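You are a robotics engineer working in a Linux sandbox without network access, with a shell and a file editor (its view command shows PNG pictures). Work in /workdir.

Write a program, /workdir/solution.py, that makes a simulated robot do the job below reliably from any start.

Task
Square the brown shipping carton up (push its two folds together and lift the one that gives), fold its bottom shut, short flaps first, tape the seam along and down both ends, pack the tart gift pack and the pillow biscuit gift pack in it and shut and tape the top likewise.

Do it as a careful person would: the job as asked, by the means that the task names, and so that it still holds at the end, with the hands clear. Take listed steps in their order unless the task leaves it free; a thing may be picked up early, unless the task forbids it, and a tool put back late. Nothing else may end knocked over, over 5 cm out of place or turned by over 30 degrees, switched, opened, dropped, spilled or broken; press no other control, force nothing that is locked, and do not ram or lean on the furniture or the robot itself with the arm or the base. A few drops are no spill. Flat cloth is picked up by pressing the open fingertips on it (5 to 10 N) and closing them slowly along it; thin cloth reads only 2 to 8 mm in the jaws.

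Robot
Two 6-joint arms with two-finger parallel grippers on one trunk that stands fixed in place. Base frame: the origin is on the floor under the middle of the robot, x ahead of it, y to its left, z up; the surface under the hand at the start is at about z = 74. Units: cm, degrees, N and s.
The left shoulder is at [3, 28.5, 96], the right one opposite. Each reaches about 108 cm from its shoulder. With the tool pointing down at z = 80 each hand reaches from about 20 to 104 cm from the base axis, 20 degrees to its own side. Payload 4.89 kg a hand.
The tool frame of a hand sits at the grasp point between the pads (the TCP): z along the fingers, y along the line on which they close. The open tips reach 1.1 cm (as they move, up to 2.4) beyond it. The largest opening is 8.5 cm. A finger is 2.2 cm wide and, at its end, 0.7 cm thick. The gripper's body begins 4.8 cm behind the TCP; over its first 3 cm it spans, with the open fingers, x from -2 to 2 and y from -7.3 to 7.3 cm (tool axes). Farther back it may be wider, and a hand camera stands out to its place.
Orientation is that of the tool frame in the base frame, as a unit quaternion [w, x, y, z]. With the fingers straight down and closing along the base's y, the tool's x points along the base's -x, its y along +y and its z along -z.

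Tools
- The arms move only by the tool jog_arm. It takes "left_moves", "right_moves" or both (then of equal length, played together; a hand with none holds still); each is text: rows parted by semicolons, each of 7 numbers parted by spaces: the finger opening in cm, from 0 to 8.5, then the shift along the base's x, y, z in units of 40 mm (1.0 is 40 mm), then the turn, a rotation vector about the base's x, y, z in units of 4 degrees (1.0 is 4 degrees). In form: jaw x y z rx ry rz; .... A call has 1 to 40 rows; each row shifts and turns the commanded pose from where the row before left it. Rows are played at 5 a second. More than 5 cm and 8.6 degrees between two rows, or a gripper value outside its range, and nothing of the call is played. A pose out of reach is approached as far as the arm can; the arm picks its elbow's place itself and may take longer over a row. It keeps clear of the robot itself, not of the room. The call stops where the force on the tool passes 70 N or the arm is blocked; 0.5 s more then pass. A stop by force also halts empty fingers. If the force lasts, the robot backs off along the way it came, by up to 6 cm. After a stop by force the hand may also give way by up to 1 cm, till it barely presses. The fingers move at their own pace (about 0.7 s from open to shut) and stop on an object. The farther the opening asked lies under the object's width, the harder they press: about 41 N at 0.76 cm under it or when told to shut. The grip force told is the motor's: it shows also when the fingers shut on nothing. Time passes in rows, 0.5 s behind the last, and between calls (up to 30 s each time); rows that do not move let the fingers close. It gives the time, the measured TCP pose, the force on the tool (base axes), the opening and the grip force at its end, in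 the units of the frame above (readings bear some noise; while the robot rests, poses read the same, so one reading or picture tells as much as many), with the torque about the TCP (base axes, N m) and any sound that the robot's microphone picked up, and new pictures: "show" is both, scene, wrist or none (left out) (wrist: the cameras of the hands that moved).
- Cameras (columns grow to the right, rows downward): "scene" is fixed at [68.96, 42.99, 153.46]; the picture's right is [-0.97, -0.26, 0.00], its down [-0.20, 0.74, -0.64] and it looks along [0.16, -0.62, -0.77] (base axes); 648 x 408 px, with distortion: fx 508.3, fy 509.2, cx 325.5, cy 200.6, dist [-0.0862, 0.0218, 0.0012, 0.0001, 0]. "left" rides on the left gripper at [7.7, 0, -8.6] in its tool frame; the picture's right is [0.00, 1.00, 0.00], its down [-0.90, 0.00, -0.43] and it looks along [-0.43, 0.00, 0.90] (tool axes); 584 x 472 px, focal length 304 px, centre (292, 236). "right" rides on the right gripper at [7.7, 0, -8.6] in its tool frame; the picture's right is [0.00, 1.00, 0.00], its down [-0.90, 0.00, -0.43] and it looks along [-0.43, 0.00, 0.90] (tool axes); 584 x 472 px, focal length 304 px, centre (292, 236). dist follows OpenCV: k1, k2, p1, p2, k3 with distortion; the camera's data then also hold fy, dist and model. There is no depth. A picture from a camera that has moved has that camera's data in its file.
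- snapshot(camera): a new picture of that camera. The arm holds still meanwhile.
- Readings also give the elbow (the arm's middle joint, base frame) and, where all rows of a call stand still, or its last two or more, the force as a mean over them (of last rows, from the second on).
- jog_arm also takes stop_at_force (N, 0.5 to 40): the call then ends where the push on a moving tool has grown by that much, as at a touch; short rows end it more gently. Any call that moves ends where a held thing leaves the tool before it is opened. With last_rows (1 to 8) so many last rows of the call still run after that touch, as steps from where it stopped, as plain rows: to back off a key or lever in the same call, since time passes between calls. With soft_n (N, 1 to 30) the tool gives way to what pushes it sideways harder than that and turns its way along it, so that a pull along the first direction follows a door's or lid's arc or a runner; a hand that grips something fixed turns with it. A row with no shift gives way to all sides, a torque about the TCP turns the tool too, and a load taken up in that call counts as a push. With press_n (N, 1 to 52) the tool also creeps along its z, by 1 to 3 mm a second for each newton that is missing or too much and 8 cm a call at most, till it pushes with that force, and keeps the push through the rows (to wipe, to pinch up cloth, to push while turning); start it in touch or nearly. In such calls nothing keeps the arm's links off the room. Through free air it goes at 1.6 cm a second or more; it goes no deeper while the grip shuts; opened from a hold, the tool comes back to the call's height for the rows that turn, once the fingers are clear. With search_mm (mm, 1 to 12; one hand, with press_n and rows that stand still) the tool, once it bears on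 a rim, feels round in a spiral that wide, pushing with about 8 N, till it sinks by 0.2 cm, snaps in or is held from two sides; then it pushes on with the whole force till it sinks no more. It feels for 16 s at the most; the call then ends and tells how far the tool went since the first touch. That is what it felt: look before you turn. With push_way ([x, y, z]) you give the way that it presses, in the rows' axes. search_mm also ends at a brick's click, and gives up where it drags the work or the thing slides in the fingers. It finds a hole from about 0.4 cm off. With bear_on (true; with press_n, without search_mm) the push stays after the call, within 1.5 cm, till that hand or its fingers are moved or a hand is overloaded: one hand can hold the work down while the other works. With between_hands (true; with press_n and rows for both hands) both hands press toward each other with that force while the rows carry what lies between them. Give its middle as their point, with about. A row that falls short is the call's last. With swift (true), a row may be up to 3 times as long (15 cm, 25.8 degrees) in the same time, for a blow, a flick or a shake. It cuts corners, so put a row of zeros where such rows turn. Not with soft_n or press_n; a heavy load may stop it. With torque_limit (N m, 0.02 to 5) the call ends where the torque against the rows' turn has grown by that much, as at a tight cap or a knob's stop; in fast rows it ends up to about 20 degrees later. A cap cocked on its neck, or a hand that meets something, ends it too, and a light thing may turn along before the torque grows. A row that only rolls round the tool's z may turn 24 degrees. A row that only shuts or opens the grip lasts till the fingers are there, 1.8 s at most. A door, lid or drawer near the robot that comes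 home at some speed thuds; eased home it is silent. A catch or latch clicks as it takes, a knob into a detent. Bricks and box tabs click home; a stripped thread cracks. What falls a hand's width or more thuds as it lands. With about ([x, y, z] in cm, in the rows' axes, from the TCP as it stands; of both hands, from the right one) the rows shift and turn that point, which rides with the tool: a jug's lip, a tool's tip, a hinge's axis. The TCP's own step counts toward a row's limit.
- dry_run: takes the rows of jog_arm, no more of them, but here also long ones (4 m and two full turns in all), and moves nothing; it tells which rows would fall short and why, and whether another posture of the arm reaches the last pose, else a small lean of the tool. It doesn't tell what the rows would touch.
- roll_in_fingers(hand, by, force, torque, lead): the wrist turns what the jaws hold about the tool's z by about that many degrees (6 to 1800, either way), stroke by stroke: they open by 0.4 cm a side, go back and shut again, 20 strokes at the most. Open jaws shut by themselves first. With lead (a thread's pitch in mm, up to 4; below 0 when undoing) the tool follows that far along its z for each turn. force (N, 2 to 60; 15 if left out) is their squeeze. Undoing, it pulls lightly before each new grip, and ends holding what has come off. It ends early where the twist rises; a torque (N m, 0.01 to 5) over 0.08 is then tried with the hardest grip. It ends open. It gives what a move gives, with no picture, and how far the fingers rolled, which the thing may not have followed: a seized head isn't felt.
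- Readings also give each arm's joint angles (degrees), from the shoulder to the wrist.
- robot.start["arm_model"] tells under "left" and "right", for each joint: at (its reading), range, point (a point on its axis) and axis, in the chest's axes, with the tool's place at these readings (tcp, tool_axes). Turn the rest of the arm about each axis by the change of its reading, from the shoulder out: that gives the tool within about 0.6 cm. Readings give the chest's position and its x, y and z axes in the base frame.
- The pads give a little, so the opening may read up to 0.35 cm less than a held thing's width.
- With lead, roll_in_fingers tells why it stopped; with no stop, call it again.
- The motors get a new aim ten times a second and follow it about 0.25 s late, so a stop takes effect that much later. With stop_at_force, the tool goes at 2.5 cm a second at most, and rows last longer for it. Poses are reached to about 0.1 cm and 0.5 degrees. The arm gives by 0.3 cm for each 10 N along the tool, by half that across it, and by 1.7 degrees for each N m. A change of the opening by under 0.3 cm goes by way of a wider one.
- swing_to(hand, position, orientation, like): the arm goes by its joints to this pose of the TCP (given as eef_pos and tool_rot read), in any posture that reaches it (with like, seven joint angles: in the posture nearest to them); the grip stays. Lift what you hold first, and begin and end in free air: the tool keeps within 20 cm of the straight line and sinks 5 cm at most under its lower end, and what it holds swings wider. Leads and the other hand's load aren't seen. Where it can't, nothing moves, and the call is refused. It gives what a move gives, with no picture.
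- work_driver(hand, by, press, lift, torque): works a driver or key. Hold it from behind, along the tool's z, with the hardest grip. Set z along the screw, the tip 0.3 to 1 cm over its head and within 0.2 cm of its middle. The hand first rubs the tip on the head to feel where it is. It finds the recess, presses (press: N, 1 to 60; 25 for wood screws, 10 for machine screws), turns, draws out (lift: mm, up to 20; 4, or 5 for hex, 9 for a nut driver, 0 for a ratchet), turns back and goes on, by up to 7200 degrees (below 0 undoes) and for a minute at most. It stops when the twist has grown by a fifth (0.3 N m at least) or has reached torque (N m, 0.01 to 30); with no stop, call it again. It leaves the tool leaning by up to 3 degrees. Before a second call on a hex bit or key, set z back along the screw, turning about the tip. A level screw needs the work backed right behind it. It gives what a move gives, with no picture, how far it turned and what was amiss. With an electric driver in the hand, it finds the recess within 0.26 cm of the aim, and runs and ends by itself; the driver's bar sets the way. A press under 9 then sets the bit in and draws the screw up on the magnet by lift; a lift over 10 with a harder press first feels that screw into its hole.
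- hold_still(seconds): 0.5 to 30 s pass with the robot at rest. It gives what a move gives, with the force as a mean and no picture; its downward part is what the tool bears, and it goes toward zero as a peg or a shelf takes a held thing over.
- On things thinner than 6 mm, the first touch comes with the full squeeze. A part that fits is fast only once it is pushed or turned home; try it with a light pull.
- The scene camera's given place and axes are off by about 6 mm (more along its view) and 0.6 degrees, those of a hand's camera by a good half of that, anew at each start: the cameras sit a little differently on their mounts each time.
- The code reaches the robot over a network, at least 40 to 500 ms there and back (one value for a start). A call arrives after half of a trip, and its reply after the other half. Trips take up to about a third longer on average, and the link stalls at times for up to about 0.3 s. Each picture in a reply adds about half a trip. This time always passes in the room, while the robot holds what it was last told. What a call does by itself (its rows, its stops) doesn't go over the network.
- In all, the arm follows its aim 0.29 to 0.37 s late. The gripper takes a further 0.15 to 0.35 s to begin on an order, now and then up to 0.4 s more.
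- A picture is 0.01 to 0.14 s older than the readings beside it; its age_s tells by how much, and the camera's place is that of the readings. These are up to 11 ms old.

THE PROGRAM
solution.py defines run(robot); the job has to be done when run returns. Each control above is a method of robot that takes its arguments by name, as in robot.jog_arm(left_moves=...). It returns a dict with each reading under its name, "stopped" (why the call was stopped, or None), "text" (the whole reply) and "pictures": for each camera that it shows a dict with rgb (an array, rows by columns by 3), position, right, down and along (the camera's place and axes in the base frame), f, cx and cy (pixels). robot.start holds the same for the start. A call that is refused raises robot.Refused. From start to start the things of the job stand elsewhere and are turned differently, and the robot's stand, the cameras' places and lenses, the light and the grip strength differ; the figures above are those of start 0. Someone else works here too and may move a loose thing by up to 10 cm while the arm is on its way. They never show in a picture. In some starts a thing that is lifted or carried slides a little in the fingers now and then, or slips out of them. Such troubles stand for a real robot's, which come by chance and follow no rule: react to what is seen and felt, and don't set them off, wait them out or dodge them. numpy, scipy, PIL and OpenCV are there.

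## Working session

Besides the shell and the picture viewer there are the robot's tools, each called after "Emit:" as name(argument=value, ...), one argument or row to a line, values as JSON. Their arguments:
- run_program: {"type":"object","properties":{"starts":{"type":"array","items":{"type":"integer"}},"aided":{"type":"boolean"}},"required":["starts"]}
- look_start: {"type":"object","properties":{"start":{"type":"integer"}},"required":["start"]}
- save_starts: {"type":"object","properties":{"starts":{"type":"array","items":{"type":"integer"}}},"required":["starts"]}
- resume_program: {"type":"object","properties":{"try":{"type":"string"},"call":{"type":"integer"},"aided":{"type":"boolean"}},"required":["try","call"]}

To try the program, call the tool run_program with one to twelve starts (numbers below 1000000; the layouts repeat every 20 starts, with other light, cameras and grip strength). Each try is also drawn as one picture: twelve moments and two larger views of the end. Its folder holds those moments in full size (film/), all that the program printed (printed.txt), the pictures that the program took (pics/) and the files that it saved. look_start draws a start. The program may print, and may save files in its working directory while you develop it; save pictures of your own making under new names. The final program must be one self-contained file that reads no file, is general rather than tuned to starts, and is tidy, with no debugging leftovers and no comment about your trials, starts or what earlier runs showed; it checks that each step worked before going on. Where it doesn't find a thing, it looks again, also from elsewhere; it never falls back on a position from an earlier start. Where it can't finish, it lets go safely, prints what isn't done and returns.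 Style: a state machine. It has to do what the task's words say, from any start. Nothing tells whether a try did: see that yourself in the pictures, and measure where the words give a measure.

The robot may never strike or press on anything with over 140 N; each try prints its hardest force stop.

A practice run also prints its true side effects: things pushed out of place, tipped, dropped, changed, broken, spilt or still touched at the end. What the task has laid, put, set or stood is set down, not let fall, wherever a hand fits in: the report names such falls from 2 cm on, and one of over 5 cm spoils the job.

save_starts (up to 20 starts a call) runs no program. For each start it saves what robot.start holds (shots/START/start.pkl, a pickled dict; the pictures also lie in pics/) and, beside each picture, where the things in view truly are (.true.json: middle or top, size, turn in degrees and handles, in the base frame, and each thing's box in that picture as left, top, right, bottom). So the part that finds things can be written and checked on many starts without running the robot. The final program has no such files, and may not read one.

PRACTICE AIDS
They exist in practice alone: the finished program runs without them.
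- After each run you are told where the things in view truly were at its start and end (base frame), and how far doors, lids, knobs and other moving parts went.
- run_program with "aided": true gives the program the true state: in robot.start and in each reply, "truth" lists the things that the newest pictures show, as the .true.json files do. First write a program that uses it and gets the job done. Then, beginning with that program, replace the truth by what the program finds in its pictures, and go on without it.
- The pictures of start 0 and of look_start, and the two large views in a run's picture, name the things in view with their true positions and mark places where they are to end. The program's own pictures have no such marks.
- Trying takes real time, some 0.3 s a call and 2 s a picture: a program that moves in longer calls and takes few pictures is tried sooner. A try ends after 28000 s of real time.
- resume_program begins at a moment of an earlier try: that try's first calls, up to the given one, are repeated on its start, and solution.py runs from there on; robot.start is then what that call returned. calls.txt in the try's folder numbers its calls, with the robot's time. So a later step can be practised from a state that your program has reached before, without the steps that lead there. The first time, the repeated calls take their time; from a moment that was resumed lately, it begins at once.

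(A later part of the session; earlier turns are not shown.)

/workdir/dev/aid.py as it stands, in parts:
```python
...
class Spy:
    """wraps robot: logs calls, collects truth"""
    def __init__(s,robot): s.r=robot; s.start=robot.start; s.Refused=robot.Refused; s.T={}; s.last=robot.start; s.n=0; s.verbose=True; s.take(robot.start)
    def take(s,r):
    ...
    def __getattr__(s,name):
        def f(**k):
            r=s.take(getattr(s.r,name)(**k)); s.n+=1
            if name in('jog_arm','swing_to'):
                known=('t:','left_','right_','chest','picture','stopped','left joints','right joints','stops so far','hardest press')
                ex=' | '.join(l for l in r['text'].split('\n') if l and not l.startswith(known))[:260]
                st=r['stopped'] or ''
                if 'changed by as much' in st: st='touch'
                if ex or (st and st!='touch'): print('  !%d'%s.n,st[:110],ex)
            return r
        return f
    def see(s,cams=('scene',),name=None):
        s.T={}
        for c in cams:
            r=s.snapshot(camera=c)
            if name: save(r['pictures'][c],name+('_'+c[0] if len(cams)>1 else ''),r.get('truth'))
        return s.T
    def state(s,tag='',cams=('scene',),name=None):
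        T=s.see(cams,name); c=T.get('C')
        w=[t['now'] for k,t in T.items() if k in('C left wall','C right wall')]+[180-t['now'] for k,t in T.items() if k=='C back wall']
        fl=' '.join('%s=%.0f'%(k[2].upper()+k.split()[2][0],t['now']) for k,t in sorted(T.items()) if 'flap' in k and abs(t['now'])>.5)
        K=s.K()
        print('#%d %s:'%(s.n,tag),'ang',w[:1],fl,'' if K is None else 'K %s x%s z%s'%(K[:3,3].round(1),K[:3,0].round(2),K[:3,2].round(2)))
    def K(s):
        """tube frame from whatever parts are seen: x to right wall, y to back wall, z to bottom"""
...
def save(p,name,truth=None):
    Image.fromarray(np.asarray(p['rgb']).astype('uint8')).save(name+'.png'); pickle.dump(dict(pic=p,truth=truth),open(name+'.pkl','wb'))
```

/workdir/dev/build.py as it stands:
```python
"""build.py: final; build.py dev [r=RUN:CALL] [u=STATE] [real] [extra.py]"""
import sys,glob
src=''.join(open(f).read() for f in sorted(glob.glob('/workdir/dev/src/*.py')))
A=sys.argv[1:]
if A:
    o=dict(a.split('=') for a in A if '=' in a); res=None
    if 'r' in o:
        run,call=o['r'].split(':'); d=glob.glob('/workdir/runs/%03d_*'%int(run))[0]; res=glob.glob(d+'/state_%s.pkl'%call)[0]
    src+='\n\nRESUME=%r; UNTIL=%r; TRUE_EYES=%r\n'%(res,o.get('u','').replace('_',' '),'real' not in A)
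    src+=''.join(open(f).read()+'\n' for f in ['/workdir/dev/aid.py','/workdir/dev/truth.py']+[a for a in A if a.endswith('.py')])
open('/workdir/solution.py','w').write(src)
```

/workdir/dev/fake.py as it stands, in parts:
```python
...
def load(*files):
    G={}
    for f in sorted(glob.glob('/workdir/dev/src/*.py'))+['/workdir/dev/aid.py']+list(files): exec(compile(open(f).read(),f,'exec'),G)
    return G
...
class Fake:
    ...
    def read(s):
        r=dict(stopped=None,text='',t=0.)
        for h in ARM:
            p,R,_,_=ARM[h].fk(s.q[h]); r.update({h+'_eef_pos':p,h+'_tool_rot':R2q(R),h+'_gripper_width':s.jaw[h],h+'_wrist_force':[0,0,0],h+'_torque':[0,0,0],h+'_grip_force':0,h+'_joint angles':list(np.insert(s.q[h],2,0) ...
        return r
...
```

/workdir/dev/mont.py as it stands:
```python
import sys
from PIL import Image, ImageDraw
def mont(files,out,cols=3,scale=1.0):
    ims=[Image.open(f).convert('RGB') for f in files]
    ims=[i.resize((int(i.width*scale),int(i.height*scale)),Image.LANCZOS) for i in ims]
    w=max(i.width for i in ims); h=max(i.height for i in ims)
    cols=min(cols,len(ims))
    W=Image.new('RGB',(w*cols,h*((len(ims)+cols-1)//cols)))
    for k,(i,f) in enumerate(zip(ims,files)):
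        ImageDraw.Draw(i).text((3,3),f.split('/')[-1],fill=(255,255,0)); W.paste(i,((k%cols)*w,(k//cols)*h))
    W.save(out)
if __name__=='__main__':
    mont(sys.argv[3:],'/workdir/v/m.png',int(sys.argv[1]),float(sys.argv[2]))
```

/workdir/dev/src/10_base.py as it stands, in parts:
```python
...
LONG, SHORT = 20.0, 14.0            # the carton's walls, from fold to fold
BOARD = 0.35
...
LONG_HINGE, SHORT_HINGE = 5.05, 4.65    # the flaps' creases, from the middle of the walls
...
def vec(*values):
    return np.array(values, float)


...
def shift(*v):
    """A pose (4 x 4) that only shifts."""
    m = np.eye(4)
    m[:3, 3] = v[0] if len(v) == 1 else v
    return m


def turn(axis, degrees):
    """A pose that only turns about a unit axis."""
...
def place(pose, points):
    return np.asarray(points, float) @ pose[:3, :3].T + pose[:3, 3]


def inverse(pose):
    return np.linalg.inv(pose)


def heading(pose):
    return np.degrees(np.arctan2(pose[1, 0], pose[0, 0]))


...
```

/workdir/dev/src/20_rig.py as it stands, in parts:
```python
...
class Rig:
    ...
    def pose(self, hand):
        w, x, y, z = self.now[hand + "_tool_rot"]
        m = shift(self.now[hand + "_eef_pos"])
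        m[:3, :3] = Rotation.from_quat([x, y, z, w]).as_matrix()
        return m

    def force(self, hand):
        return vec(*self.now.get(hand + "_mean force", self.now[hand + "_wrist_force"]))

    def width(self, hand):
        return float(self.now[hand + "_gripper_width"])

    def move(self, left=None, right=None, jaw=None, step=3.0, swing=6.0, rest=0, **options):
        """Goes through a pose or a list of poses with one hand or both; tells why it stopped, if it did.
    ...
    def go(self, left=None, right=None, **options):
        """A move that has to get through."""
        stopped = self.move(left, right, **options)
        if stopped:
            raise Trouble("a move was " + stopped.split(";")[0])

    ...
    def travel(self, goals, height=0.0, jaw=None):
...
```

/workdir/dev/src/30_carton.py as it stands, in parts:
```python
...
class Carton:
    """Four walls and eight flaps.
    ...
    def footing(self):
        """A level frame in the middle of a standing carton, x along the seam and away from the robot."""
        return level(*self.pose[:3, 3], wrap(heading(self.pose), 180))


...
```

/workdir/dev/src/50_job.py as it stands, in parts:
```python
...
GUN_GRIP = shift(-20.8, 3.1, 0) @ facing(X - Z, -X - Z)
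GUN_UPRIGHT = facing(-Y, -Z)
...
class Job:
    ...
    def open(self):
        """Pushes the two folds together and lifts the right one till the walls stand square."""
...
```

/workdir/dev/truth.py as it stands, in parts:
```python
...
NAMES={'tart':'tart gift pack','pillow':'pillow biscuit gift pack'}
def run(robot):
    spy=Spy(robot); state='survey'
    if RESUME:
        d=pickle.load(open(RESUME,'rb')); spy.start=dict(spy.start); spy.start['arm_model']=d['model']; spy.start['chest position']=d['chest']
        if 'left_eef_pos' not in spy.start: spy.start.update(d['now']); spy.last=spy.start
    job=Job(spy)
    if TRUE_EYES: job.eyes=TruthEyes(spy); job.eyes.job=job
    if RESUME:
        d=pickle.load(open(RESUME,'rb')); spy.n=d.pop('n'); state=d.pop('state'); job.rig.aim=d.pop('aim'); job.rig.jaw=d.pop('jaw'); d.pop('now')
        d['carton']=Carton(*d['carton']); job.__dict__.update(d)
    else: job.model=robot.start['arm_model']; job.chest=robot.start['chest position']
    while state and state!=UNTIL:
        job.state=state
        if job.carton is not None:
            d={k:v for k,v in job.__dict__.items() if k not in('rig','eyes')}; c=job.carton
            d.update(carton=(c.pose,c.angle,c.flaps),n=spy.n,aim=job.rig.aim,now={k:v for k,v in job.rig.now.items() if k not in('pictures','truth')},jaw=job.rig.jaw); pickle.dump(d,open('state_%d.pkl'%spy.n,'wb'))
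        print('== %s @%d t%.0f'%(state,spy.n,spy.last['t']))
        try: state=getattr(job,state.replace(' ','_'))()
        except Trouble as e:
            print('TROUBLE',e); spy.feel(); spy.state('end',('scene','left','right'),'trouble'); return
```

View /workdir/runs/016_start19/film.png

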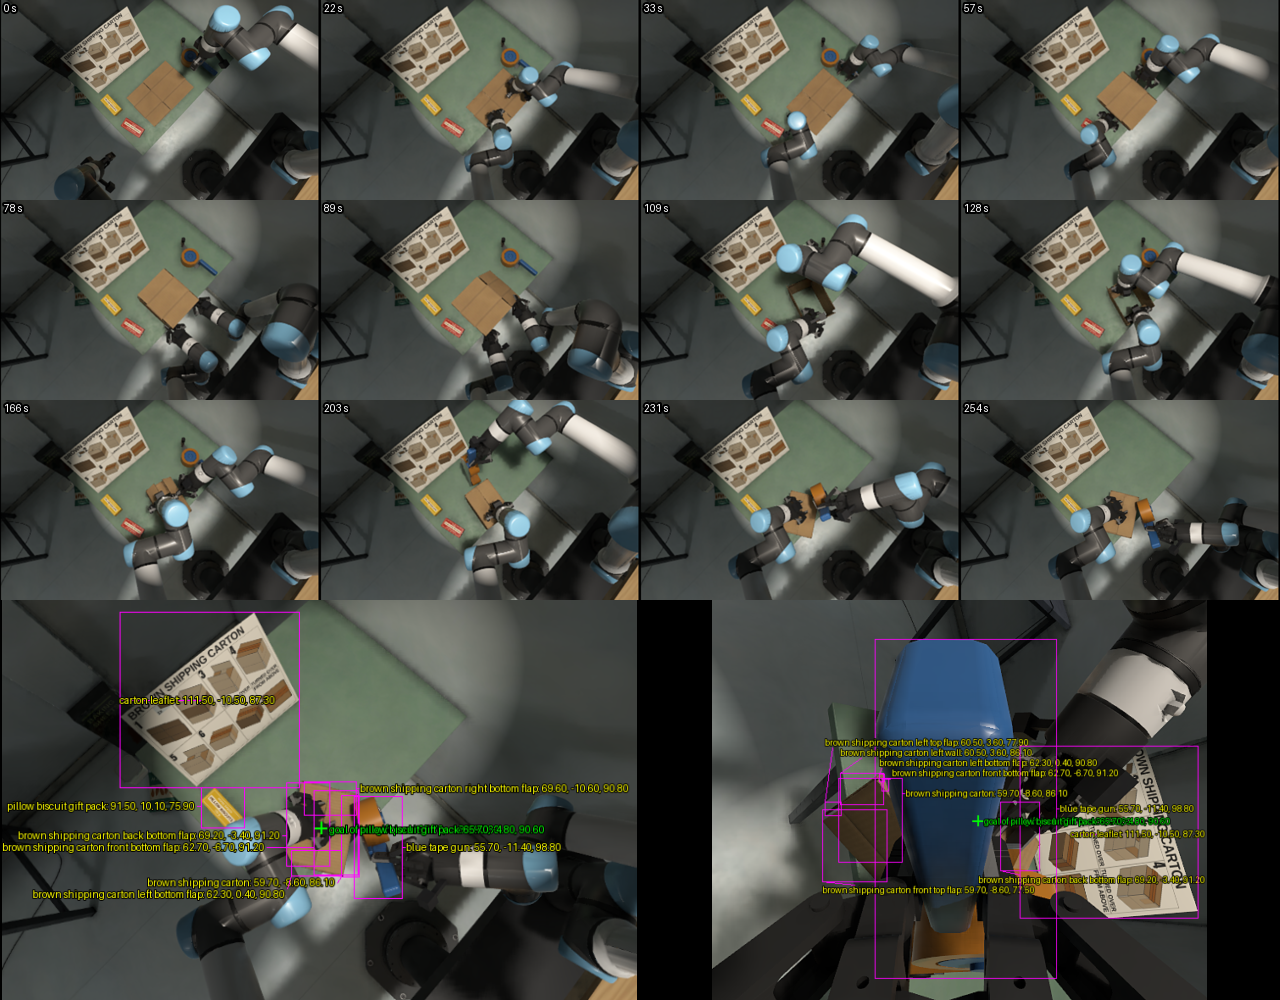

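```bash
cd /workdir/runs/016_start19 && ls . film; grep -n "!" printed.txt | head; sed -n 68,96p calls.txt | cut -c1-150
```

```text
.:
calls.txt
film
film.png
pics
printed.txt
see_004_all.pkl
see_007_carton.pkl
see_016_carton.pkl
see_030_carton.pkl
see_048_carton.pkl
see_056_carton.pkl
see_064_gun.pkl
see_066_gun.pkl
see_072_roller.pkl
solution.py
state_16.pkl
state_27.pkl
state_4.pkl
state_45.pkl
state_53.pkl
state_62.pkl
state_69.pkl
trouble_l.pkl
trouble_l.png
trouble_r.pkl
trouble_r.png
trouble_s.pkl
trouble_s.png

film:
00_0s.png
01_22s.png
02_33s.png
03_57s.png
04_78s.png
05_89s.png
06_109s.png
07_128s.png
08_166s.png
09_203s.png
10_231s.png
11_254s.png
68 189.4 s jog_arm
69 191.8 s jog_arm
70 197.2 s jog_arm
71 198.9 s jog_arm
72 199.0 s snapshot
73 202.7 s jog_arm
74 205.1 s jog_arm
75 208.0 s jog_arm
76 210.1 s jog_arm
77 212.4 s jog_arm
78 215.9 s jog_arm
79 220.6 s jog_arm
80 222.9 s jog_arm
81 225.5 s jog_arm
82 230.8 s jog_arm
83 232.5 s jog_arm
84 234.2 s jog_arm
85 235.8 s jog_arm
86 237.2 s jog_arm
87 238.8 s jog_arm
88 244.1 s jog_arm
89 245.8 s jog_arm
90 247.5 s jog_arm
91 249.2 s jog_arm
92 250.9 s jog_arm
93 252.6 s jog_arm
94 252.7 s snapshot
95 253.1 s snapshot
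96 253.5 s snapshot
```

```bash
cd /workdir/runs/016_start19 && python3 - <<'E'
from PIL import Image
import pickle,numpy as np
p=pickle.load(open('see_072_roller.pkl','rb'))['pictures'][0]
Image.fromarray(np.asarray(p['rgb']).astype('uint8')).save('/tmp/roller.png')
for n in('09_203s','10_231s'):
    i=Image.open('film/%s.png'%n); print(i.size); i.crop((230,100,500,330)).resize((584,497),Image.LANCZOS).save('/tmp/%s.png'%n)
for t in p['truth']:
    if 'gun' in t['name'] or t['name']=='brown shipping carton': print(t)
print(p['tools'])
E
python3 /workdir/dev/mont.py 3 1 /tmp/roller.png /tmp/09_203s.png /tmp/10_231s.png; cat /workdir/dev/e4.py
```

```text
(640, 400)
(640, 400)
{'name': 'brown shipping carton', 'centre': [66.1, -18.3, 86.1], 'size': [20.0, 10.1, 0.4], 'yaw': -11.0, 'tilt': 90, 'foot_top_z': [81.1, 91.2]}
{'name': 'blue tape gun', 'centre': [78.1, -15.6, 109.3], 'size': [30.7, 12.5, 5.8], 'yaw': 71.0, 'tilt': 92, 'foot_top_z': [93.9, 124.7], 'handles': [[76.3, -15.4, 118.6]]}
{'left': array([[-8.98700592e-01,  2.91150073e-01,  3.27976951e-01,
         6.24200000e+01],
       [ 2.69704549e-01,  9.56619101e-01, -1.10178726e-01,
        -1.13700000e+01],
       [-3.45827560e-01, -1.05608106e-02, -9.38238652e-01,
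         9.38000000e+01],
       [ 0.00000000e+00,  0.00000000e+00,  0.00000000e+00,
         1.00000000e+00]]), 'right': array([[ 1.95896426e-01,  9.60032982e-01,  1.99903135e-01,
         7.63200000e+01],
       [ 6.76481301e-01, -2.79881200e-01,  6.81204494e-01,
        -1.55100000e+01],
       [ 7.09927911e-01,  1.78520680e-03, -7.04272088e-01,
         1.16240000e+02],
       [ 0.00000000e+00,  0.00000000e+00,  0.00000000e+00,
         1.00000000e+00]])}
GRIP=shift(-20.8,3.1,0)@facing(X-Z,-X-Z)
UP=np.array([[0,1,0,0],[0,0,-1,0],[-1,0,0,0],[0,0,0,1.]])
def gun_at(B,x,z,t): return B@shift(x,0,z)@turn(Y,-t)@UP@GRIP
def pick(g,r):
    r.see(('scene','right')); t=r.T['blue tape gun']; G0=shift(t['centre'])@turn(Z,t['yaw'])@shift(13.95,-4.9,0); P=G0@GRIP
    g.move(right=shift(0,3,16)@P,jaw=6); g.move(right=shift(0,0,5)@P); g.move(right=P,step=1.5); g.grip(['right'],0); r.feel('gun',['right'])
    g.move(right=[shift(0,0,3)@P,shift(-5,8,25)@P]); return G0
def where(g,r,B,tag):
    G=inverse(B)@g.pose('right')@inverse(GRIP); f=lambda h:(B[:3,:3].T@g.force(h)).round(1)
    print('#%d'%r.n,tag,'roller',G[:3,3].round(1),'R',f('right'),'L',f('left'))
def run4(robot):
    r=Spy(robot); g=Rig(r); g.jaw['left']=4; g.aim['left']=shift(0,0,-.35)@g.aim['left']; g.move(left=g.aim['left']); r.state(); B=upright(r,5.4)
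    pick(g,r)
    g.move(right=[gun_at(B,8,8,0),gun_at(B,13.5,3,0),gun_at(B,13.5,-4.5,0)],rest=3); where(g,r,B,'pre'); r.state('',('scene','right','left'),'a')
    g.move(right=gun_at(B,10.8,-4.5,0),step=.4,rest=3); where(g,r,B,'touch')
    g.move(right=gun_at(B,10.8,-1,0),step=.5,rest=3); where(g,r,B,'up'); r.state('',('scene','right','left'),'b')
    g.move(right=[gun_at(B,10.35+.45*cos(a),.9*sin(a),0) for a in steps(0,90,15)]+[gun_at(B,8,.85,0)],step=.5,rest=3); where(g,r,B,'over')
    g.move(right=gun_at(B,3,.85,0),step=.7,rest=3); where(g,r,B,'top'); r.state('',('scene','right','left'),'c')
    print([k for k in r.T if not k.startswith('C')]); print(r.last['text'][-600:])
```

View /workdir/v/m.png

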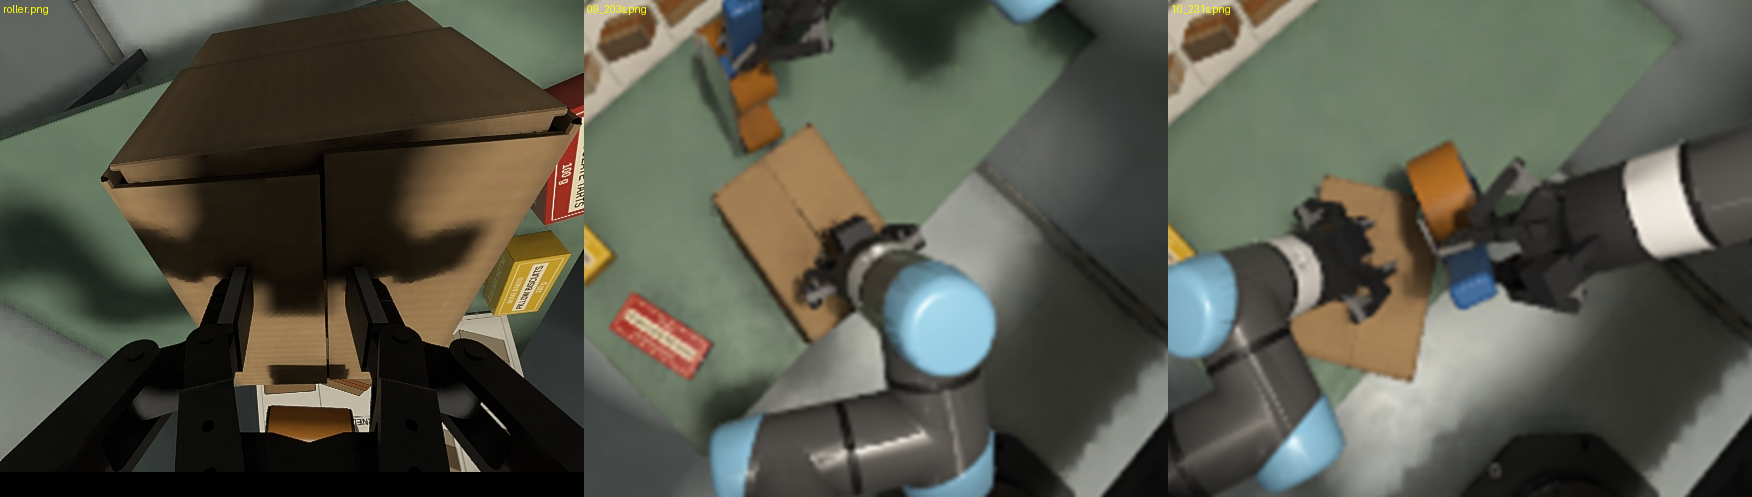

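```bash
cd /workdir/dev && python3 - <<'E'
s=open('aid.py').read()
s=s.replace('''                if ex or (st and st!='touch'): print('  !%d'%s.n,st[:110],ex)
''','''                if ex or (st and st!='touch'): print('  !%d'%s.n,st[:110],ex)
                if s.trace: s.traced(r)
''').replace("s.verbose=True;","s.trace=False;")
s=s.replace('''    def see(s,''','''    def traced(s,r):
        n=s.n; T=s.see(('scene',),'t%03d'%n); K=s.K(); o='  t%d'%n
        if K is not None:
            o+=' K%s y%.0f z%.2f a%.0f '%(K[:3,3].round(1),heading(K),K[2,2],s.ang)+' '.join('%s=%.0f'%(k[2].upper()+k.split()[2][0],t['now']) for k,t in sorted(T.items()) if 'flap' in k and abs(t['now'])>3)
        f=lambda h:np.array(r.get(h+'_mean force',r[h+'_wrist_force'])).round(0).astype(int).tolist()
        g=T.get('blue tape gun')
        if g and r['right_gripper_width']<3 and g['centre'][2]>79:
            w,x,y,z=r['right_tool_rot']; m=shift(r['right_eef_pos']); m[:3,:3]=Rotation.from_quat([x,y,z,w]).as_matrix(); G=m@inverse(GUN_GRIP)
            o+=' gun%s'%(place(inverse(G),g['centre'])-[-13.95,4.9,0]).round(1)
        for k,nm in NAMES.items():
            if nm in T and s.trace in('take pack','put pack'): o+=' %s%s t%d'%(k[0],np.round(T[nm]['centre'],1),T[nm]['tilt'])
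        print(o,'L',f('left'),'R',f('right'))
    def see(s,''')
open('aid.py','w').write(s)
s=open('truth.py').read()
s=s.replace("        job.state=state\n","        job.state=state; spy.trace=state in TRACE and state\n")
open('truth.py','w').write(s)
s=open('build.py').read()
s=s.replace('''TRUE_EYES=%r\\n'%(res,''','''TRUE_EYES=%r; TRACE=%r\\n'%(res,''').replace("'real' not in A)","'real' not in A,o.get('t','').replace('_',' ').split(','))")
open('build.py','w').write(s)
E
python3 build.py dev r=16:69 t=tape; grep -n "heard\|!" /workdir/runs/013*/printed.txt | head; grep "^#" /workdir/runs/013*/printed.txt | tail -12
```

```text
5:  !14  heard: rip
7:  !15  heard: rip
10:  !19  heard: rip
12:  !20  heard: rip, rip
30:heard: rip, rip
#2 : ang [88.7] Bb=90 Fb=90 Lb=90 Rb=90 K [ 66.2 -11.6  86.1] x[ 0.96 -0.29  0.  ] z[0. 0. 1.]
#8 gun t=190 R p[ 67.5 -46.6  76.8] F[-0.1 -0.7 -0.1] T[ 0.05 -0.05  0.05] w2.30
#10 pre roller [13.5  0.3 -4.5] R [ 0.5 -0.3 -4.1] L [-0.5 -1.2  8.1]
#13 : ang [88.7] Bb=90 Fb=90 Ft=-1 Lb=90 Rb=90 K [ 66.2 -11.6  86.1] x[ 0.96 -0.29  0.  ] z[0. 0. 1.]
#14 touch roller [11.5 -0.1 -4.6] R [ 5.5  1.2 -3.8] L [-1.8 -1.5 10.1]
#15 up roller [11.3 -0.1 -1.1] R [ 4.2 -0.5 -4. ] L [-1.8 -0.7  8.5]
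#18 : ang [88.7] Bb=90 Fb=90 Ft=-1 Lb=90 Rb=90 K [ 66.2 -11.6  86.2] x[ 0.96 -0.29  0.  ] z[-0.  0.  1.]
#19 over roller [ 7.9 -0.1  1.2] R [ 1.2 -0.6  3.9] L [-0.4 -0.8  7.2]
#20 top roller [ 2.8 -0.   1.3] R [ 0.4 -0.1  5.2] L [-0.6 -1.6  7.3]
#23 : ang [88.7] Bb=90 Fb=90 Ft=-1 Lb=90 Rb=90 K [ 66.2 -11.6  86.1] x[ 0.96 -0.29 -0.  ] z[0. 0. 1.]
```

Emit:
resume_program(
  try="016_start19",
  call=69,
  aided=true,
)

```text
start 19: the program ran to its end; ended at 259 s after 48 calls; force stops 0; side effects: parcel back bottom is still touched; parcel front bottom is still touched; parcel gun is still touched; picture: runs/017_start19/film.png
truly, at the start (base frame, cm): brown shipping carton middle [76.4, -8.3, 74.2], turned -91.0 degrees; tart gift pack middle [73.0, 10.5, 75.9], turned 12.0 degrees; brown shipping carton inside top [72.0, -8.2, 81.3], turned -91.0 degrees; pillow biscuit gift pack middle [91.5, 10.1, 75.9], turned 178.0 degrees; brown shipping carton back bottom flap middle [67.5, -22.1, 75.1], turned to 0.0 degrees (shut 90.0, open 0.0); blue tape gun middle [74.3, -44.5, 76.9], turned 2.0 degrees; brown shipping carton back wall middle [76.1, -22.3, 75.1], turned to 178.0 degrees (shut 90.0, open 0.0); brown shipping carton back top flap middle [84.7, -22.5, 75.1], turned to 0.0 degrees (shut 90.0, open 0.0); brown shipping carton front bottom flap middle [67.8, -8.2, 74.2], turned to 0.0 degrees (shut 90.0, open 0.0); brown shipping carton left bottom flap middle [68.3, -5.1, 74.8], turned to 0.0 degrees (shut 90.0, open 0.0); brown shipping carton left wall middle [76.5, -5.3, 74.8], turned to 2.0 degrees (shut 90.0, open 0.0); brown shipping carton front top flap middle [85.1, -8.5, 74.2], turned to 0.0 degrees (shut 90.0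, open 0.0); brown shipping carton left top flap middle [84.7, -5.5, 74.8], turned to 0.0 degrees (shut 90.0, open 0.0)
truly, at the end (base frame, cm): brown shipping carton middle [59.8, -9.1, 86.1], turned -58.0 degrees; brown shipping carton inside top [65.9, -5.3, 90.6], turned -58.0 degrees; pillow biscuit gift pack middle [91.5, 10.1, 75.9], turned 178.0 degrees; brown shipping carton back bottom flap middle [69.3, -4.0, 91.2], turned to 90.3 degrees (shut 90.0, open 0.0); brown shipping carton front bottom flap middle [62.8, -7.2, 91.2], turned to 90.3 degrees (shut 90.0, open 0.0); brown shipping carton right bottom flap middle [69.7, -11.2, 90.8], turned to 90.0 degrees (shut 90.0, open 0.0); brown shipping carton left bottom flap middle [62.5, -0.1, 90.8], turned to 90.0 degrees (shut 90.0, open 0.0); blue tape gun middle [55.7, -11.7, 98.3], turned -44.0 degrees; brown shipping carton back wall middle [72.4, -2.1, 86.1], turned to 92.8 degrees (shut 90.0, open 0.0); brown shipping carton right wall middle [71.5, -14.3, 86.1], turned to 87.2 degrees (shut 90.0, open 0.0); brown shipping carton left wall middle [60.7, 3.0, 86.1], turned to 87.2 degrees (shut 90.0, open 0.0); brown shipping carton back top flap middle [72.3, -2.1, 77.5], turned to 0.9 degrees (shut 90.0, open 0.0); brown shipping carton front top flap middle [59.8, -9.1, 77.5], turned to -0.1 degrees (shut 90.0, open 0.0); brown shipping carton left top flap middle [60.7, 3.0, 77.9], turned to 0.0 degrees (shut 90.0, open 0.0); carton leaflet middle [111.5, -10.5, 87.3], turned -94.0 degrees
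truly, parts that move: brown shipping carton back bottom flap turns from 90 (shut) to 0 (open) degrees: 0 at the start, -3.4 to 90.3 on the way, 90.3 at the end; brown shipping carton back wall turns from 90 (shut) to 0 (open) degrees: 178 at the start, 45.7 to 178 on the way, 92.8 at the end; brown shipping carton back top flap turns from 90 (shut) to 0 (open) degrees: 0 at the start, -1.1 to 3.2 on the way, 0.9 at the end; brown shipping carton front bottom flap turns from 90 (shut) to 0 (open) degrees: 0 at the start, -0.9 to 90.3 on the way, 90.3 at the end; brown shipping carton left bottom flap turns from 90 (shut) to 0 (open) degrees: 0 at the start, -29.7 to 142.8 on the way, 90 at the end; brown shipping carton left wall turns from 90 (shut) to 0 (open) degrees: 2 at the start, 2 to 134.3 on the way, 87.2 at the end; brown shipping carton front top flap turns from 90 (shut) to 0 (open) degrees: 0 at the start, -1.3 to 4.4 on the way, -0.1 at the end; brown shipping carton left top flap turns from 90 (shut) to 0 (open) degrees: 0 at the start, 0 to 0 on the way, 0 at the end
=70 Lb=89 Rb=89 gun[ 0.4 -0.   1.4] L [-1, 2, 2] R [1, -2, -4]
  t89 K[66.1 -5.6 86.1] y-58 z1.00 a87 Bb=90 Fb=90 Lb=90 Rb=90 gun[ 0.4 -0.1  1.4] L [-1, 1, 10] R [1, -2, -2]
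  t91 K[66.  -5.7 86.1] y-58 z1.00 a87 Bb=90 Fb=90 Lb=90 Rb=90 gun[0.2 0.2 1.8] L [-2, 0, 11] R [4, -2, 1]
roll -1.0 0 0 0.0 felt 5.0 gap -0.05 [-0.2   0.32 -0.  ]
  t93 K[66.1 -5.6 86.1] y-58 z1.00 a87 Bb=90 Fb=90 Lb=90 Rb=90 gun[ 0.3 -0.2  2.1] L [-1, 0, 11] R [0, 0, -4]
roll -4.0 0 0 20.625 felt 0.1 gap -0.39 [-0.26  0.32 -0.  ]
  t95 K[66.1 -5.6 86.1] y-58 z1.00 a87 Bb=90 Fb=90 Lb=90 Rb=90 gun[ 0.2 -0.1  2.1] L [-1, 0, 11] R [0, 0, -4]
roll -4.0 0 0 20.625 felt 0.2 gap -0.50 [-0.9   0.56 -0.  ]
  t97 K[66.1 -5.6 86.1] y-58 z1.00 a87 Bb=90 Fb=90 Lb=90 Rb=90 gun[ 0.2 -0.2  2.1] L [-1, 1, 11] R [0, 0, -4]
roll -4.0 0 0 20.625 felt 0.1 gap -0.39 [-1.65  0.83 -0.01]
  t99 K[66.1 -5.6 86.1] y-58 z1.00 a87 Bb=90 Fb=90 Lb=90 Rb=90 gun[ 0.2 -0.1  2.1] L [0, 1, 11] R [-1, -1, -4]
roll -4.0 0 0 20.625 felt 0.6 gap -0.34 [-2.3   1.07 -0.01]
  t101 K[66.1 -5.6 86.1] y-58 z1.00 a87 Bb=90 Fb=90 Lb=90 Rb=90 gun[ 0.1 -0.2  2.2] L [0, 1, 11] R [-2, -1, -2]
roll -4.0 0 0 20.625 felt 2.4 gap -0.29 [-2.91  1.3  -0.01]
  t103 K[66.1 -5.6 86.1] y-58 z1.00 a87 Bb=90 Fb=90 Lb=90 Rb=90 gun[ 0.2 -0.1  2.2] L [0, 1, 11] R [0, 0, -4]
roll -7.0 0 0 41.25 felt 0.4 gap -0.40 [-3.17  1.4  -0.01]
  t105 K[66.1 -5.6 86.1] y-58 z1.00 a87 Bb=90 Fb=90 Lb=90 Rb=90 gun[ 0.2 -0.1  2.2] L [0, 1, 11] R [0, 0, -4]
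roll -7.0 0 0 41.25 felt 0.2 gap -0.42 [-3.7   1.85 -0.01]
  t107 K[66.1 -5.6 86.1] y-58 z1.00 a87 Bb=90 Fb=90 Lb=90 Rb=90 gun[ 0.2 -0.1  2.1] L [0, 1, 10] R [0, 0, -4]
roll -7.0 0 0 41.25 felt 0.0 gap -0.45 [-4.24  2.33 -0.01]
  t109 K[66.1 -5.6 86.1] y-58 z1.00 a87 Bb=90 Fb=90 Lb=90 Rb=90 gun[ 0.2 -0.1  2.1] L [0, 1, 11] R [0, 0, -4]
roll -7.0 0 0 41.25 felt 0.1 gap -0.45 [-4.81  2.82 -0.01]
  t111 K[66.1 -5.6 86.1] y-58 z1.00 a87 Bb=90 Fb=90 Lb=90 Rb=90 gun[ 0.2 -0.1  2.1] L [0, 1, 11] R [0, 0, -4]
roll -7.0 0 0 41.25 felt 0.1 gap -0.55 [-5.37  3.31 -0.01]
  t113 K[66.1 -5.6 86.1] y-58 z1.00 a87 Bb=90 Fb=90 Lb=90 Rb=90 gun[ 0.2 -0.1  2.1] L [0, 1, 11] R [0, 0, -4]
roll -7.0 0 0 41.25 felt -0.1 gap -0.58 [-6.01  3.87 -0.02]
TROUBLE the roller does not meet the carton
#114  t=258 L p[67.5 -7.2 93.7] F[ 0.1  0.8 11.2] T[-0.01  0.08  0.03] w4.68 R p[ 50.6  -8.  102.5] F[ 0.1  0.2 -3.7] T[ 0.23  0.23 -0.01] w2.19
#117 end: ang [87.2] Bb=90 Bt=1 Fb=90 Lb=90 Rb=90 K [66.1 -5.6 86.1] x[ 0.53 -0.85 -0.  ] z[-0. -0.  1.]
```

```bash
cd /workdir/runs/017_start19 && head -22 printed.txt; python3 - <<'E'
from PIL import Image
for n in(77,79,83,85,87,89):
    i=Image.open('t%03d.png'%n); print(i.size); i.crop((230,100,500,330)).resize((540,460),Image.LANCZOS).save('/tmp/t%d.png'%n)
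E
python3 /workdir/dev/mont.py 3 1 /tmp/t77.png /tmp/t79.png /tmp/t83.png /tmp/t85.png /tmp/t87.png /tmp/t89.png
```

```text
== tape @69 t191
  t70 K[ 67.2 -11.6  86.1] y-13 z1.00 a92 Bb=90 Fb=90 Ft=4 Lb=90 Rb=90 gun[ 0.1 -0.1 -0.3] L [-1, 2, 8] R [0, 0, -4]
  t72 K[ 67.2 -11.6  86.1] y-13 z1.00 a92 Bb=90 Fb=90 Ft=4 Lb=90 Rb=90 gun[ 0.1 -0.1 -0.2] L [-1, 2, 9] R [0, 0, -4]
  t75 K[ 67.2 -11.6  86.1] y-12 z1.00 a92 Bb=90 Fb=90 Ft=4 Lb=90 Rb=90 gun[ 0.1 -0.  -0.3] L [-1, 2, 9] R [0, 0, -4]
  t77 K[ 67.2 -11.6  86.1] y-13 z1.00 a92 Bb=90 Fb=90 Ft=4 Lb=90 Rb=90 gun[ 0.1 -0.1 -0.3] L [-1, 1, 9] R [2, 0, -4]
roll 10.35 -5.5 90 0 felt 2.4 gap -0.13 [0. 0. 0.]
  t79 K[ 67.2 -11.7  86.1] y-13 z1.00 a92 Bb=90 Fb=90 Ft=4 Lb=90 Rb=90 gun[ 0.1 -0.  -0.3] L [-1, 1, 9] R [3, 0, -4]
roll 10.35 -0.8 90 0 felt 3.2 gap -0.11 [0.   0.13 0.  ]
  t81 K[ 67.2 -11.7  86.1] y-13 z1.00 a92 Bb=90 Fb=90 Ft=4 Lb=90 Rb=90 gun[ 0.1 -0.1 -0.3] L [-1, 1, 9] R [2, 0, -1]
roll 10.35 0 40 0 felt 3.7 gap -0.11 [0.   0.24 0.  ]
  t83 K[ 67.  -11.7  86.1] y-13 z1.00 a91 Bb=90 Fb=90 Ft=4 Lb=90 Rb=90 gun[ 0.   0.3 -0.3] L [-3, 1, 9] R [6, 0, -1]
roll 8.85 0 0 0 felt 3.7 gap -0.07 [-0.08  0.31  0.  ]
  t85 K[ 66.8 -11.7  86.1] y-14 z1.00 a90 Bb=90 Fb=90 Ft=3 Lb=90 Rb=90 L [-4, 0, 8] R [7, 0, 1]
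roll 2.5 0 0 0 felt 5.3 gap -0.06 [-0.14  0.31  0.  ]
  t87 K[66.1 -5.6 86.1] y-58 z1.00 a87 Bb=70 Fb=70 Lb=89 Rb=89 gun[ 0.4 -0.   1.4] L [-1, 2, 2] R [1, -2, -4]
  t89 K[66.1 -5.6 86.1] y-58 z1.00 a87 Bb=90 Fb=90 Lb=90 Rb=90 gun[ 0.4 -0.1  1.4] L [-1, 1, 10] R [1, -2, -2]
  t91 K[66.  -5.7 86.1] y-58 z1.00 a87 Bb=90 Fb=90 Lb=90 Rb=90 gun[0.2 0.2 1.8] L [-2, 0, 11] R [4, -2, 1]
roll -1.0 0 0 0.0 felt 5.0 gap -0.05 [-0.2   0.32 -0.  ]
  t93 K[66.1 -5.6 86.1] y-58 z1.00 a87 Bb=90 Fb=90 Lb=90 Rb=90 gun[ 0.3 -0.2  2.1] L [-1, 0, 11] R [0, 0, -4]
roll -4.0 0 0 20.625 felt 0.1 gap -0.39 [-0.26  0.32 -0.  ]
  t95 K[66.1 -5.6 86.1] y-58 z1.00 a87 Bb=90 Fb=90 Lb=90 Rb=90 gun[ 0.2 -0.1  2.1] L [-1, 0, 11] R [0, 0, -4]
roll -4.0 0 0 20.625 felt 0.2 gap -0.50 [-0.9   0.56 -0.  ]
(648, 408)
(648, 408)
(648, 408)
(648, 408)
(648, 408)
(648, 408)
```

View /workdir/v/m.png

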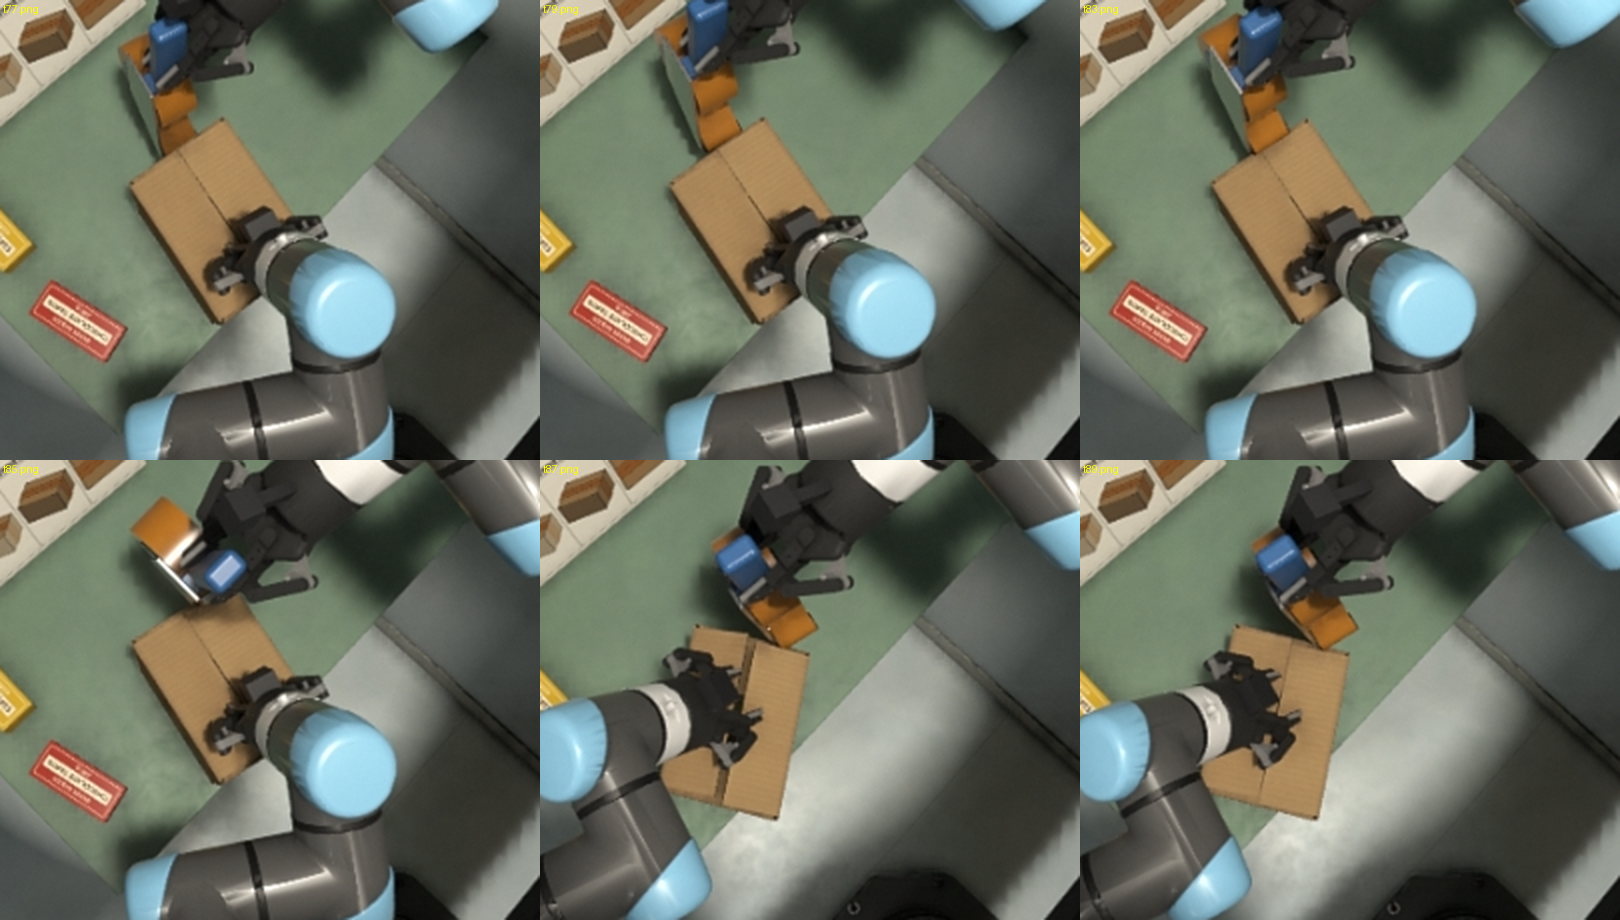

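```bash
cd /workdir/dev && cat > x1.py <<'E'
def tape(self):
    rig=self.rig; r=rig.robot; r.see(); K=r.K()
    frame=Carton(K).footing()@shift(0,0,LONG_HINGE+BOARD/2); end=LONG/2+BOARD
    def gun(x,z,t): return frame@shift(x,0,z)@turn(Y,-t)@GUN_UPRIGHT@GUN_GRIP
    def where(tag):
        G=inverse(frame)@rig.pose('right')@inverse(GUN_GRIP); f=lambda h:(frame[:3,:3].T@rig.force(h)).round(1)
        print('#%d'%r.n,tag,'roller',G[:3,3].round(2),'R',f('right'),'L',f('left'),'w',rig.width('right'),'t%.1f'%rig.now['t'])
    def press(d,n,way,rest=3):
        rig.move(right=shift(frame[:3,:3]@vec(*d))@rig.aim['right'],step=.5,rest=rest,press_n=n,push_way=(frame[:3,:3]@vec(*way)).tolist()); where('press %s'%n)
    rig.travel({'right':gun(6,7,0)},height=rig.aim['right'][2,3])
    rig.go(right=[gun(end+3,3.5,0),gun(end+3,-6.5,0),gun(end+1.6,-6.5,0)],step=1.5,rest=4); where('pre')
    press((0,0,0),3,(-1,0,0),8); print(rig.now['text'][-500:])
    press((0,0,1.2),3,(-1,0,0))
    press((0,0,1.2),4,(-1,0,0))
    press((0,0,1.2),5,(-1,0,0))
    press((0,0,1.2),6,(-1,0,0))
    r.state('',('scene','left'),'a')
Job.tape=tape
E
python3 build.py dev r=16:69 x1.py
```

```text
(no output)
```

Emit:
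resume_program(
  try="016_start19",
  call=69,
  aided=true,
)

```text
start 19: the program ran to its end; ended at 210 s after 10 calls; force stops 0; side effects: parcel back bottom is still touched; parcel front bottom is still touched; parcel gun is still touched; picture: runs/018_start19/film.png
truly, at the start (base frame, cm): brown shipping carton middle [76.4, -8.3, 74.2], turned -91.0 degrees; tart gift pack middle [73.0, 10.5, 75.9], turned 12.0 degrees; brown shipping carton inside top [72.0, -8.2, 81.3], turned -91.0 degrees; pillow biscuit gift pack middle [91.5, 10.1, 75.9], turned 178.0 degrees; brown shipping carton back bottom flap middle [67.5, -22.1, 75.1], turned to 0.0 degrees (shut 90.0, open 0.0); blue tape gun middle [74.3, -44.5, 76.9], turned 2.0 degrees; brown shipping carton back wall middle [76.1, -22.3, 75.1], turned to 178.0 degrees (shut 90.0, open 0.0); brown shipping carton back top flap middle [84.7, -22.5, 75.1], turned to 0.0 degrees (shut 90.0, open 0.0); brown shipping carton front bottom flap middle [67.8, -8.2, 74.2], turned to 0.0 degrees (shut 90.0, open 0.0); brown shipping carton left bottom flap middle [68.3, -5.1, 74.8], turned to 0.0 degrees (shut 90.0, open 0.0); brown shipping carton left wall middle [76.5, -5.3, 74.8], turned to 2.0 degrees (shut 90.0, open 0.0); brown shipping carton front top flap middle [85.1, -8.5, 74.2], turned to 0.0 degrees (shut 90.0, open 0.0); brown shipping carton left top flap middle [84.7, -5.5, 74.8], turned to 0.0 degrees (shut 90.0, open 0.0)
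truly, at the end (base frame, cm): brown shipping carton middle [66.0, -18.7, 86.1], turned -13.0 degrees; tart gift pack middle [73.0, 10.5, 75.9], turned 12.0 degrees; brown shipping carton inside top [67.5, -11.7, 90.6], turned -13.0 degrees; pillow biscuit gift pack middle [91.5, 10.1, 75.9], turned 178.0 degrees; brown shipping carton left bottom flap middle [60.8, -10.1, 90.8], turned to 89.9 degrees (shut 90.0, open 0.0); brown shipping carton front bottom flap middle [66.7, -15.3, 91.2], turned to 89.9 degrees (shut 90.0, open 0.0); brown shipping carton back bottom flap middle [67.7, -8.1, 91.2], turned to 90.2 degrees (shut 90.0, open 0.0); brown shipping carton left wall middle [57.3, -9.4, 86.1], turned to 92.4 degrees (shut 90.0, open 0.0); blue tape gun middle [83.1, -14.8, 103.8], turned 29.0 degrees; brown shipping carton right bottom flap middle [73.7, -13.3, 90.8], turned to 89.9 degrees (shut 90.0, open 0.0); brown shipping carton back wall middle [68.5, -4.6, 86.2], turned to 87.6 degrees (shut 90.0, open 0.0); brown shipping carton left top flap middle [57.3, -9.4, 77.9], turned to 0.0 degrees (shut 90.0, open 0.0); brown shipping carton right wall middle [77.2, -13.9, 86.2], turned to 92.4 degrees (shut 90.0, open 0.0); brown shipping carton back top flap middle [68.5, -4.5, 77.5], turned to -1.1 degrees (shut 90.0, open 0.0); carton leaflet middle [111.5, -10.5, 87.3], turned -94.0 degrees
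truly, parts that move: brown shipping carton back bottom flap turns from 90 (shut) to 0 (open) degrees: 0 at the start, 0 to 90.2 on the way, 90.2 at the end; brown shipping carton back wall turns from 90 (shut) to 0 (open) degrees: 178 at the start, 87.5 to 178 on the way, 87.6 at the end; brown shipping carton back top flap turns from 90 (shut) to 0 (open) degrees: 0 at the start, -1.1 to 0 on the way, -1.1 at the end; brown shipping carton front bottom flap turns from 90 (shut) to 0 (open) degrees: 0 at the start, 0 to 89.9 on the way, 89.9 at the end; brown shipping carton left bottom flap turns from 90 (shut) to 0 (open) degrees: 0 at the start, 0 to 89.9 on the way, 89.9 at the end; brown shipping carton left wall turns from 90 (shut) to 0 (open) degrees: 2 at the start, 2 to 92.5 on the way, 92.4 at the end; brown shipping carton front top flap turns from 90 (shut) to 0 (open) degrees: 0 at the start, 0 to 0 on the way, 0 at the end; brown shipping carton left top flap turns from 90 (shut) to 0 (open) degrees: 0 at the start, 0 to 0 on the way, 0 at the end
== tape @69 t191
#72 pre roller [11.89  0.17 -6.24] R [-0.4 -0.2 -4.3] L [-1.2  1.8  8.8] w 2.2 t199.9
#73 press 3 roller [11.77  0.15 -6.33] R [ 0.9 -0.2 -4.1] L [-1.5  1.5  8.8] w 2.2 t202.4
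: [81.53, -14.71, 105.87]
right_tool_rot: [-0.236, 0.719, 0.58, 0.303]
right_wrist_force: [1.1, 0.0, -4.0]
right_mean force: [0.82, -0.38, -4.12]
right_torque: [-0.09, -0.35, -0.01]
right_gripper_width: 2.2
right_grip_force: 20.8
right_joint angles: [-2.2, 33.6, 0.0, 71.6, 116.0, 45.9, 104.3]
right_elbow: [29.52, -42.2, 131.51]
right joints allow a turn about the tool's z of: [70.0, -280.0]
chest position: [-0.01, -0.0, 96.0]
chest axes: [[1.0, 0.0, 0.0], [0.0, 1.0, -0.0001], [0.0, 0.0001, 1.0]]
#74 press 3 roller [11.77  0.11 -5.1 ] R [ 2.3  0.3 -4.2] L [-1.3  1.3  8.7] w 2.2 t204.3
#75 press 4 roller [11.75  0.09 -3.98] R [ 3.1 -0.1 -4. ] L [-1.8  1.2  9.1] w 2.2 t206.2
#76 press 5 roller [11.72  0.12 -2.8 ] R [ 3.2  0.7 -4.3] L [-1.6  1.2  8.8] w 2.2 t208.1
#77 press 6 roller [11.69  0.08 -1.55] R [ 3.8  0.3 -4.7] L [-1.8  1.   8.9] w 2.2 t210.0
#79 : ang [92.4] Bb=90 Bt=-1 Fb=90 Lb=90 Rb=90 K [ 67.2 -11.7  86.1] x[ 0.98 -0.22 -0.  ] z[ 0. -0.  1.]
```

```bash
cd /workdir/dev && python3 - <<'E'
s=open('x1.py').read()
a=s.index("    press((0,0,0),3"); b=s.index("    r.state(")
s=s[:a]+'''    print(rig.now['right_grip_force'])
    for x in(11.2,11.0,10.8,10.6):
        rig.go(right=gun(x,-5,0),step=.5,rest=4); where('x %s'%x); print(rig.now['right_grip_force'],rig.now['right_torque'])
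    rig.go(right=gun(10.7,-2,0),step=.5,rest=4); where('up')
'''+s[b:]
s=s.replace('-6.5','-5')
open('x1.py','w').write(s)
E
python3 build.py dev r=16:69 x1.py; cd ..; grep -h "grip_force" runs/01*/printed.txt | head; python3 - <<'E'
import pickle
for n in (62,69):
    d=pickle.load(open('/workdir/runs/016_start19/state_%d.pkl'%n,'rb'))['now']; print({k:v for k,v in d.items() if 'grip' in k})
for n in (16,27,45,53):
    d=pickle.load(open('/workdir/runs/016_start19/state_%d.pkl'%n,'rb'))['now']; print({k:v for k,v in d.items() if 'grip' in k})
E
```

```text
right_grip_force: 20.9
right_grip_force: 20.8
{'left_gripper_width': 4.17, 'left_grip_force': 3.0, 'right_gripper_width': 0.0, 'right_grip_force': 15.0}
{'left_gripper_width': 4.08, 'left_grip_force': 2.8, 'right_gripper_width': 2.21, 'right_grip_force': 20.5}
{'left_gripper_width': 8.5, 'left_grip_force': 0.1, 'right_gripper_width': 8.44, 'right_grip_force': 0.0}
{'left_gripper_width': 5.61, 'left_grip_force': 0.0, 'right_gripper_width': 5.65, 'right_grip_force': 0.0}
{'left_gripper_width': 3.99, 'left_grip_force': 0.1, 'right_gripper_width': 3.98, 'right_grip_force': 0.0}
{'left_gripper_width': 0.0, 'left_grip_force': 15.1, 'right_gripper_width': 0.01, 'right_grip_force': 17.0}
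```

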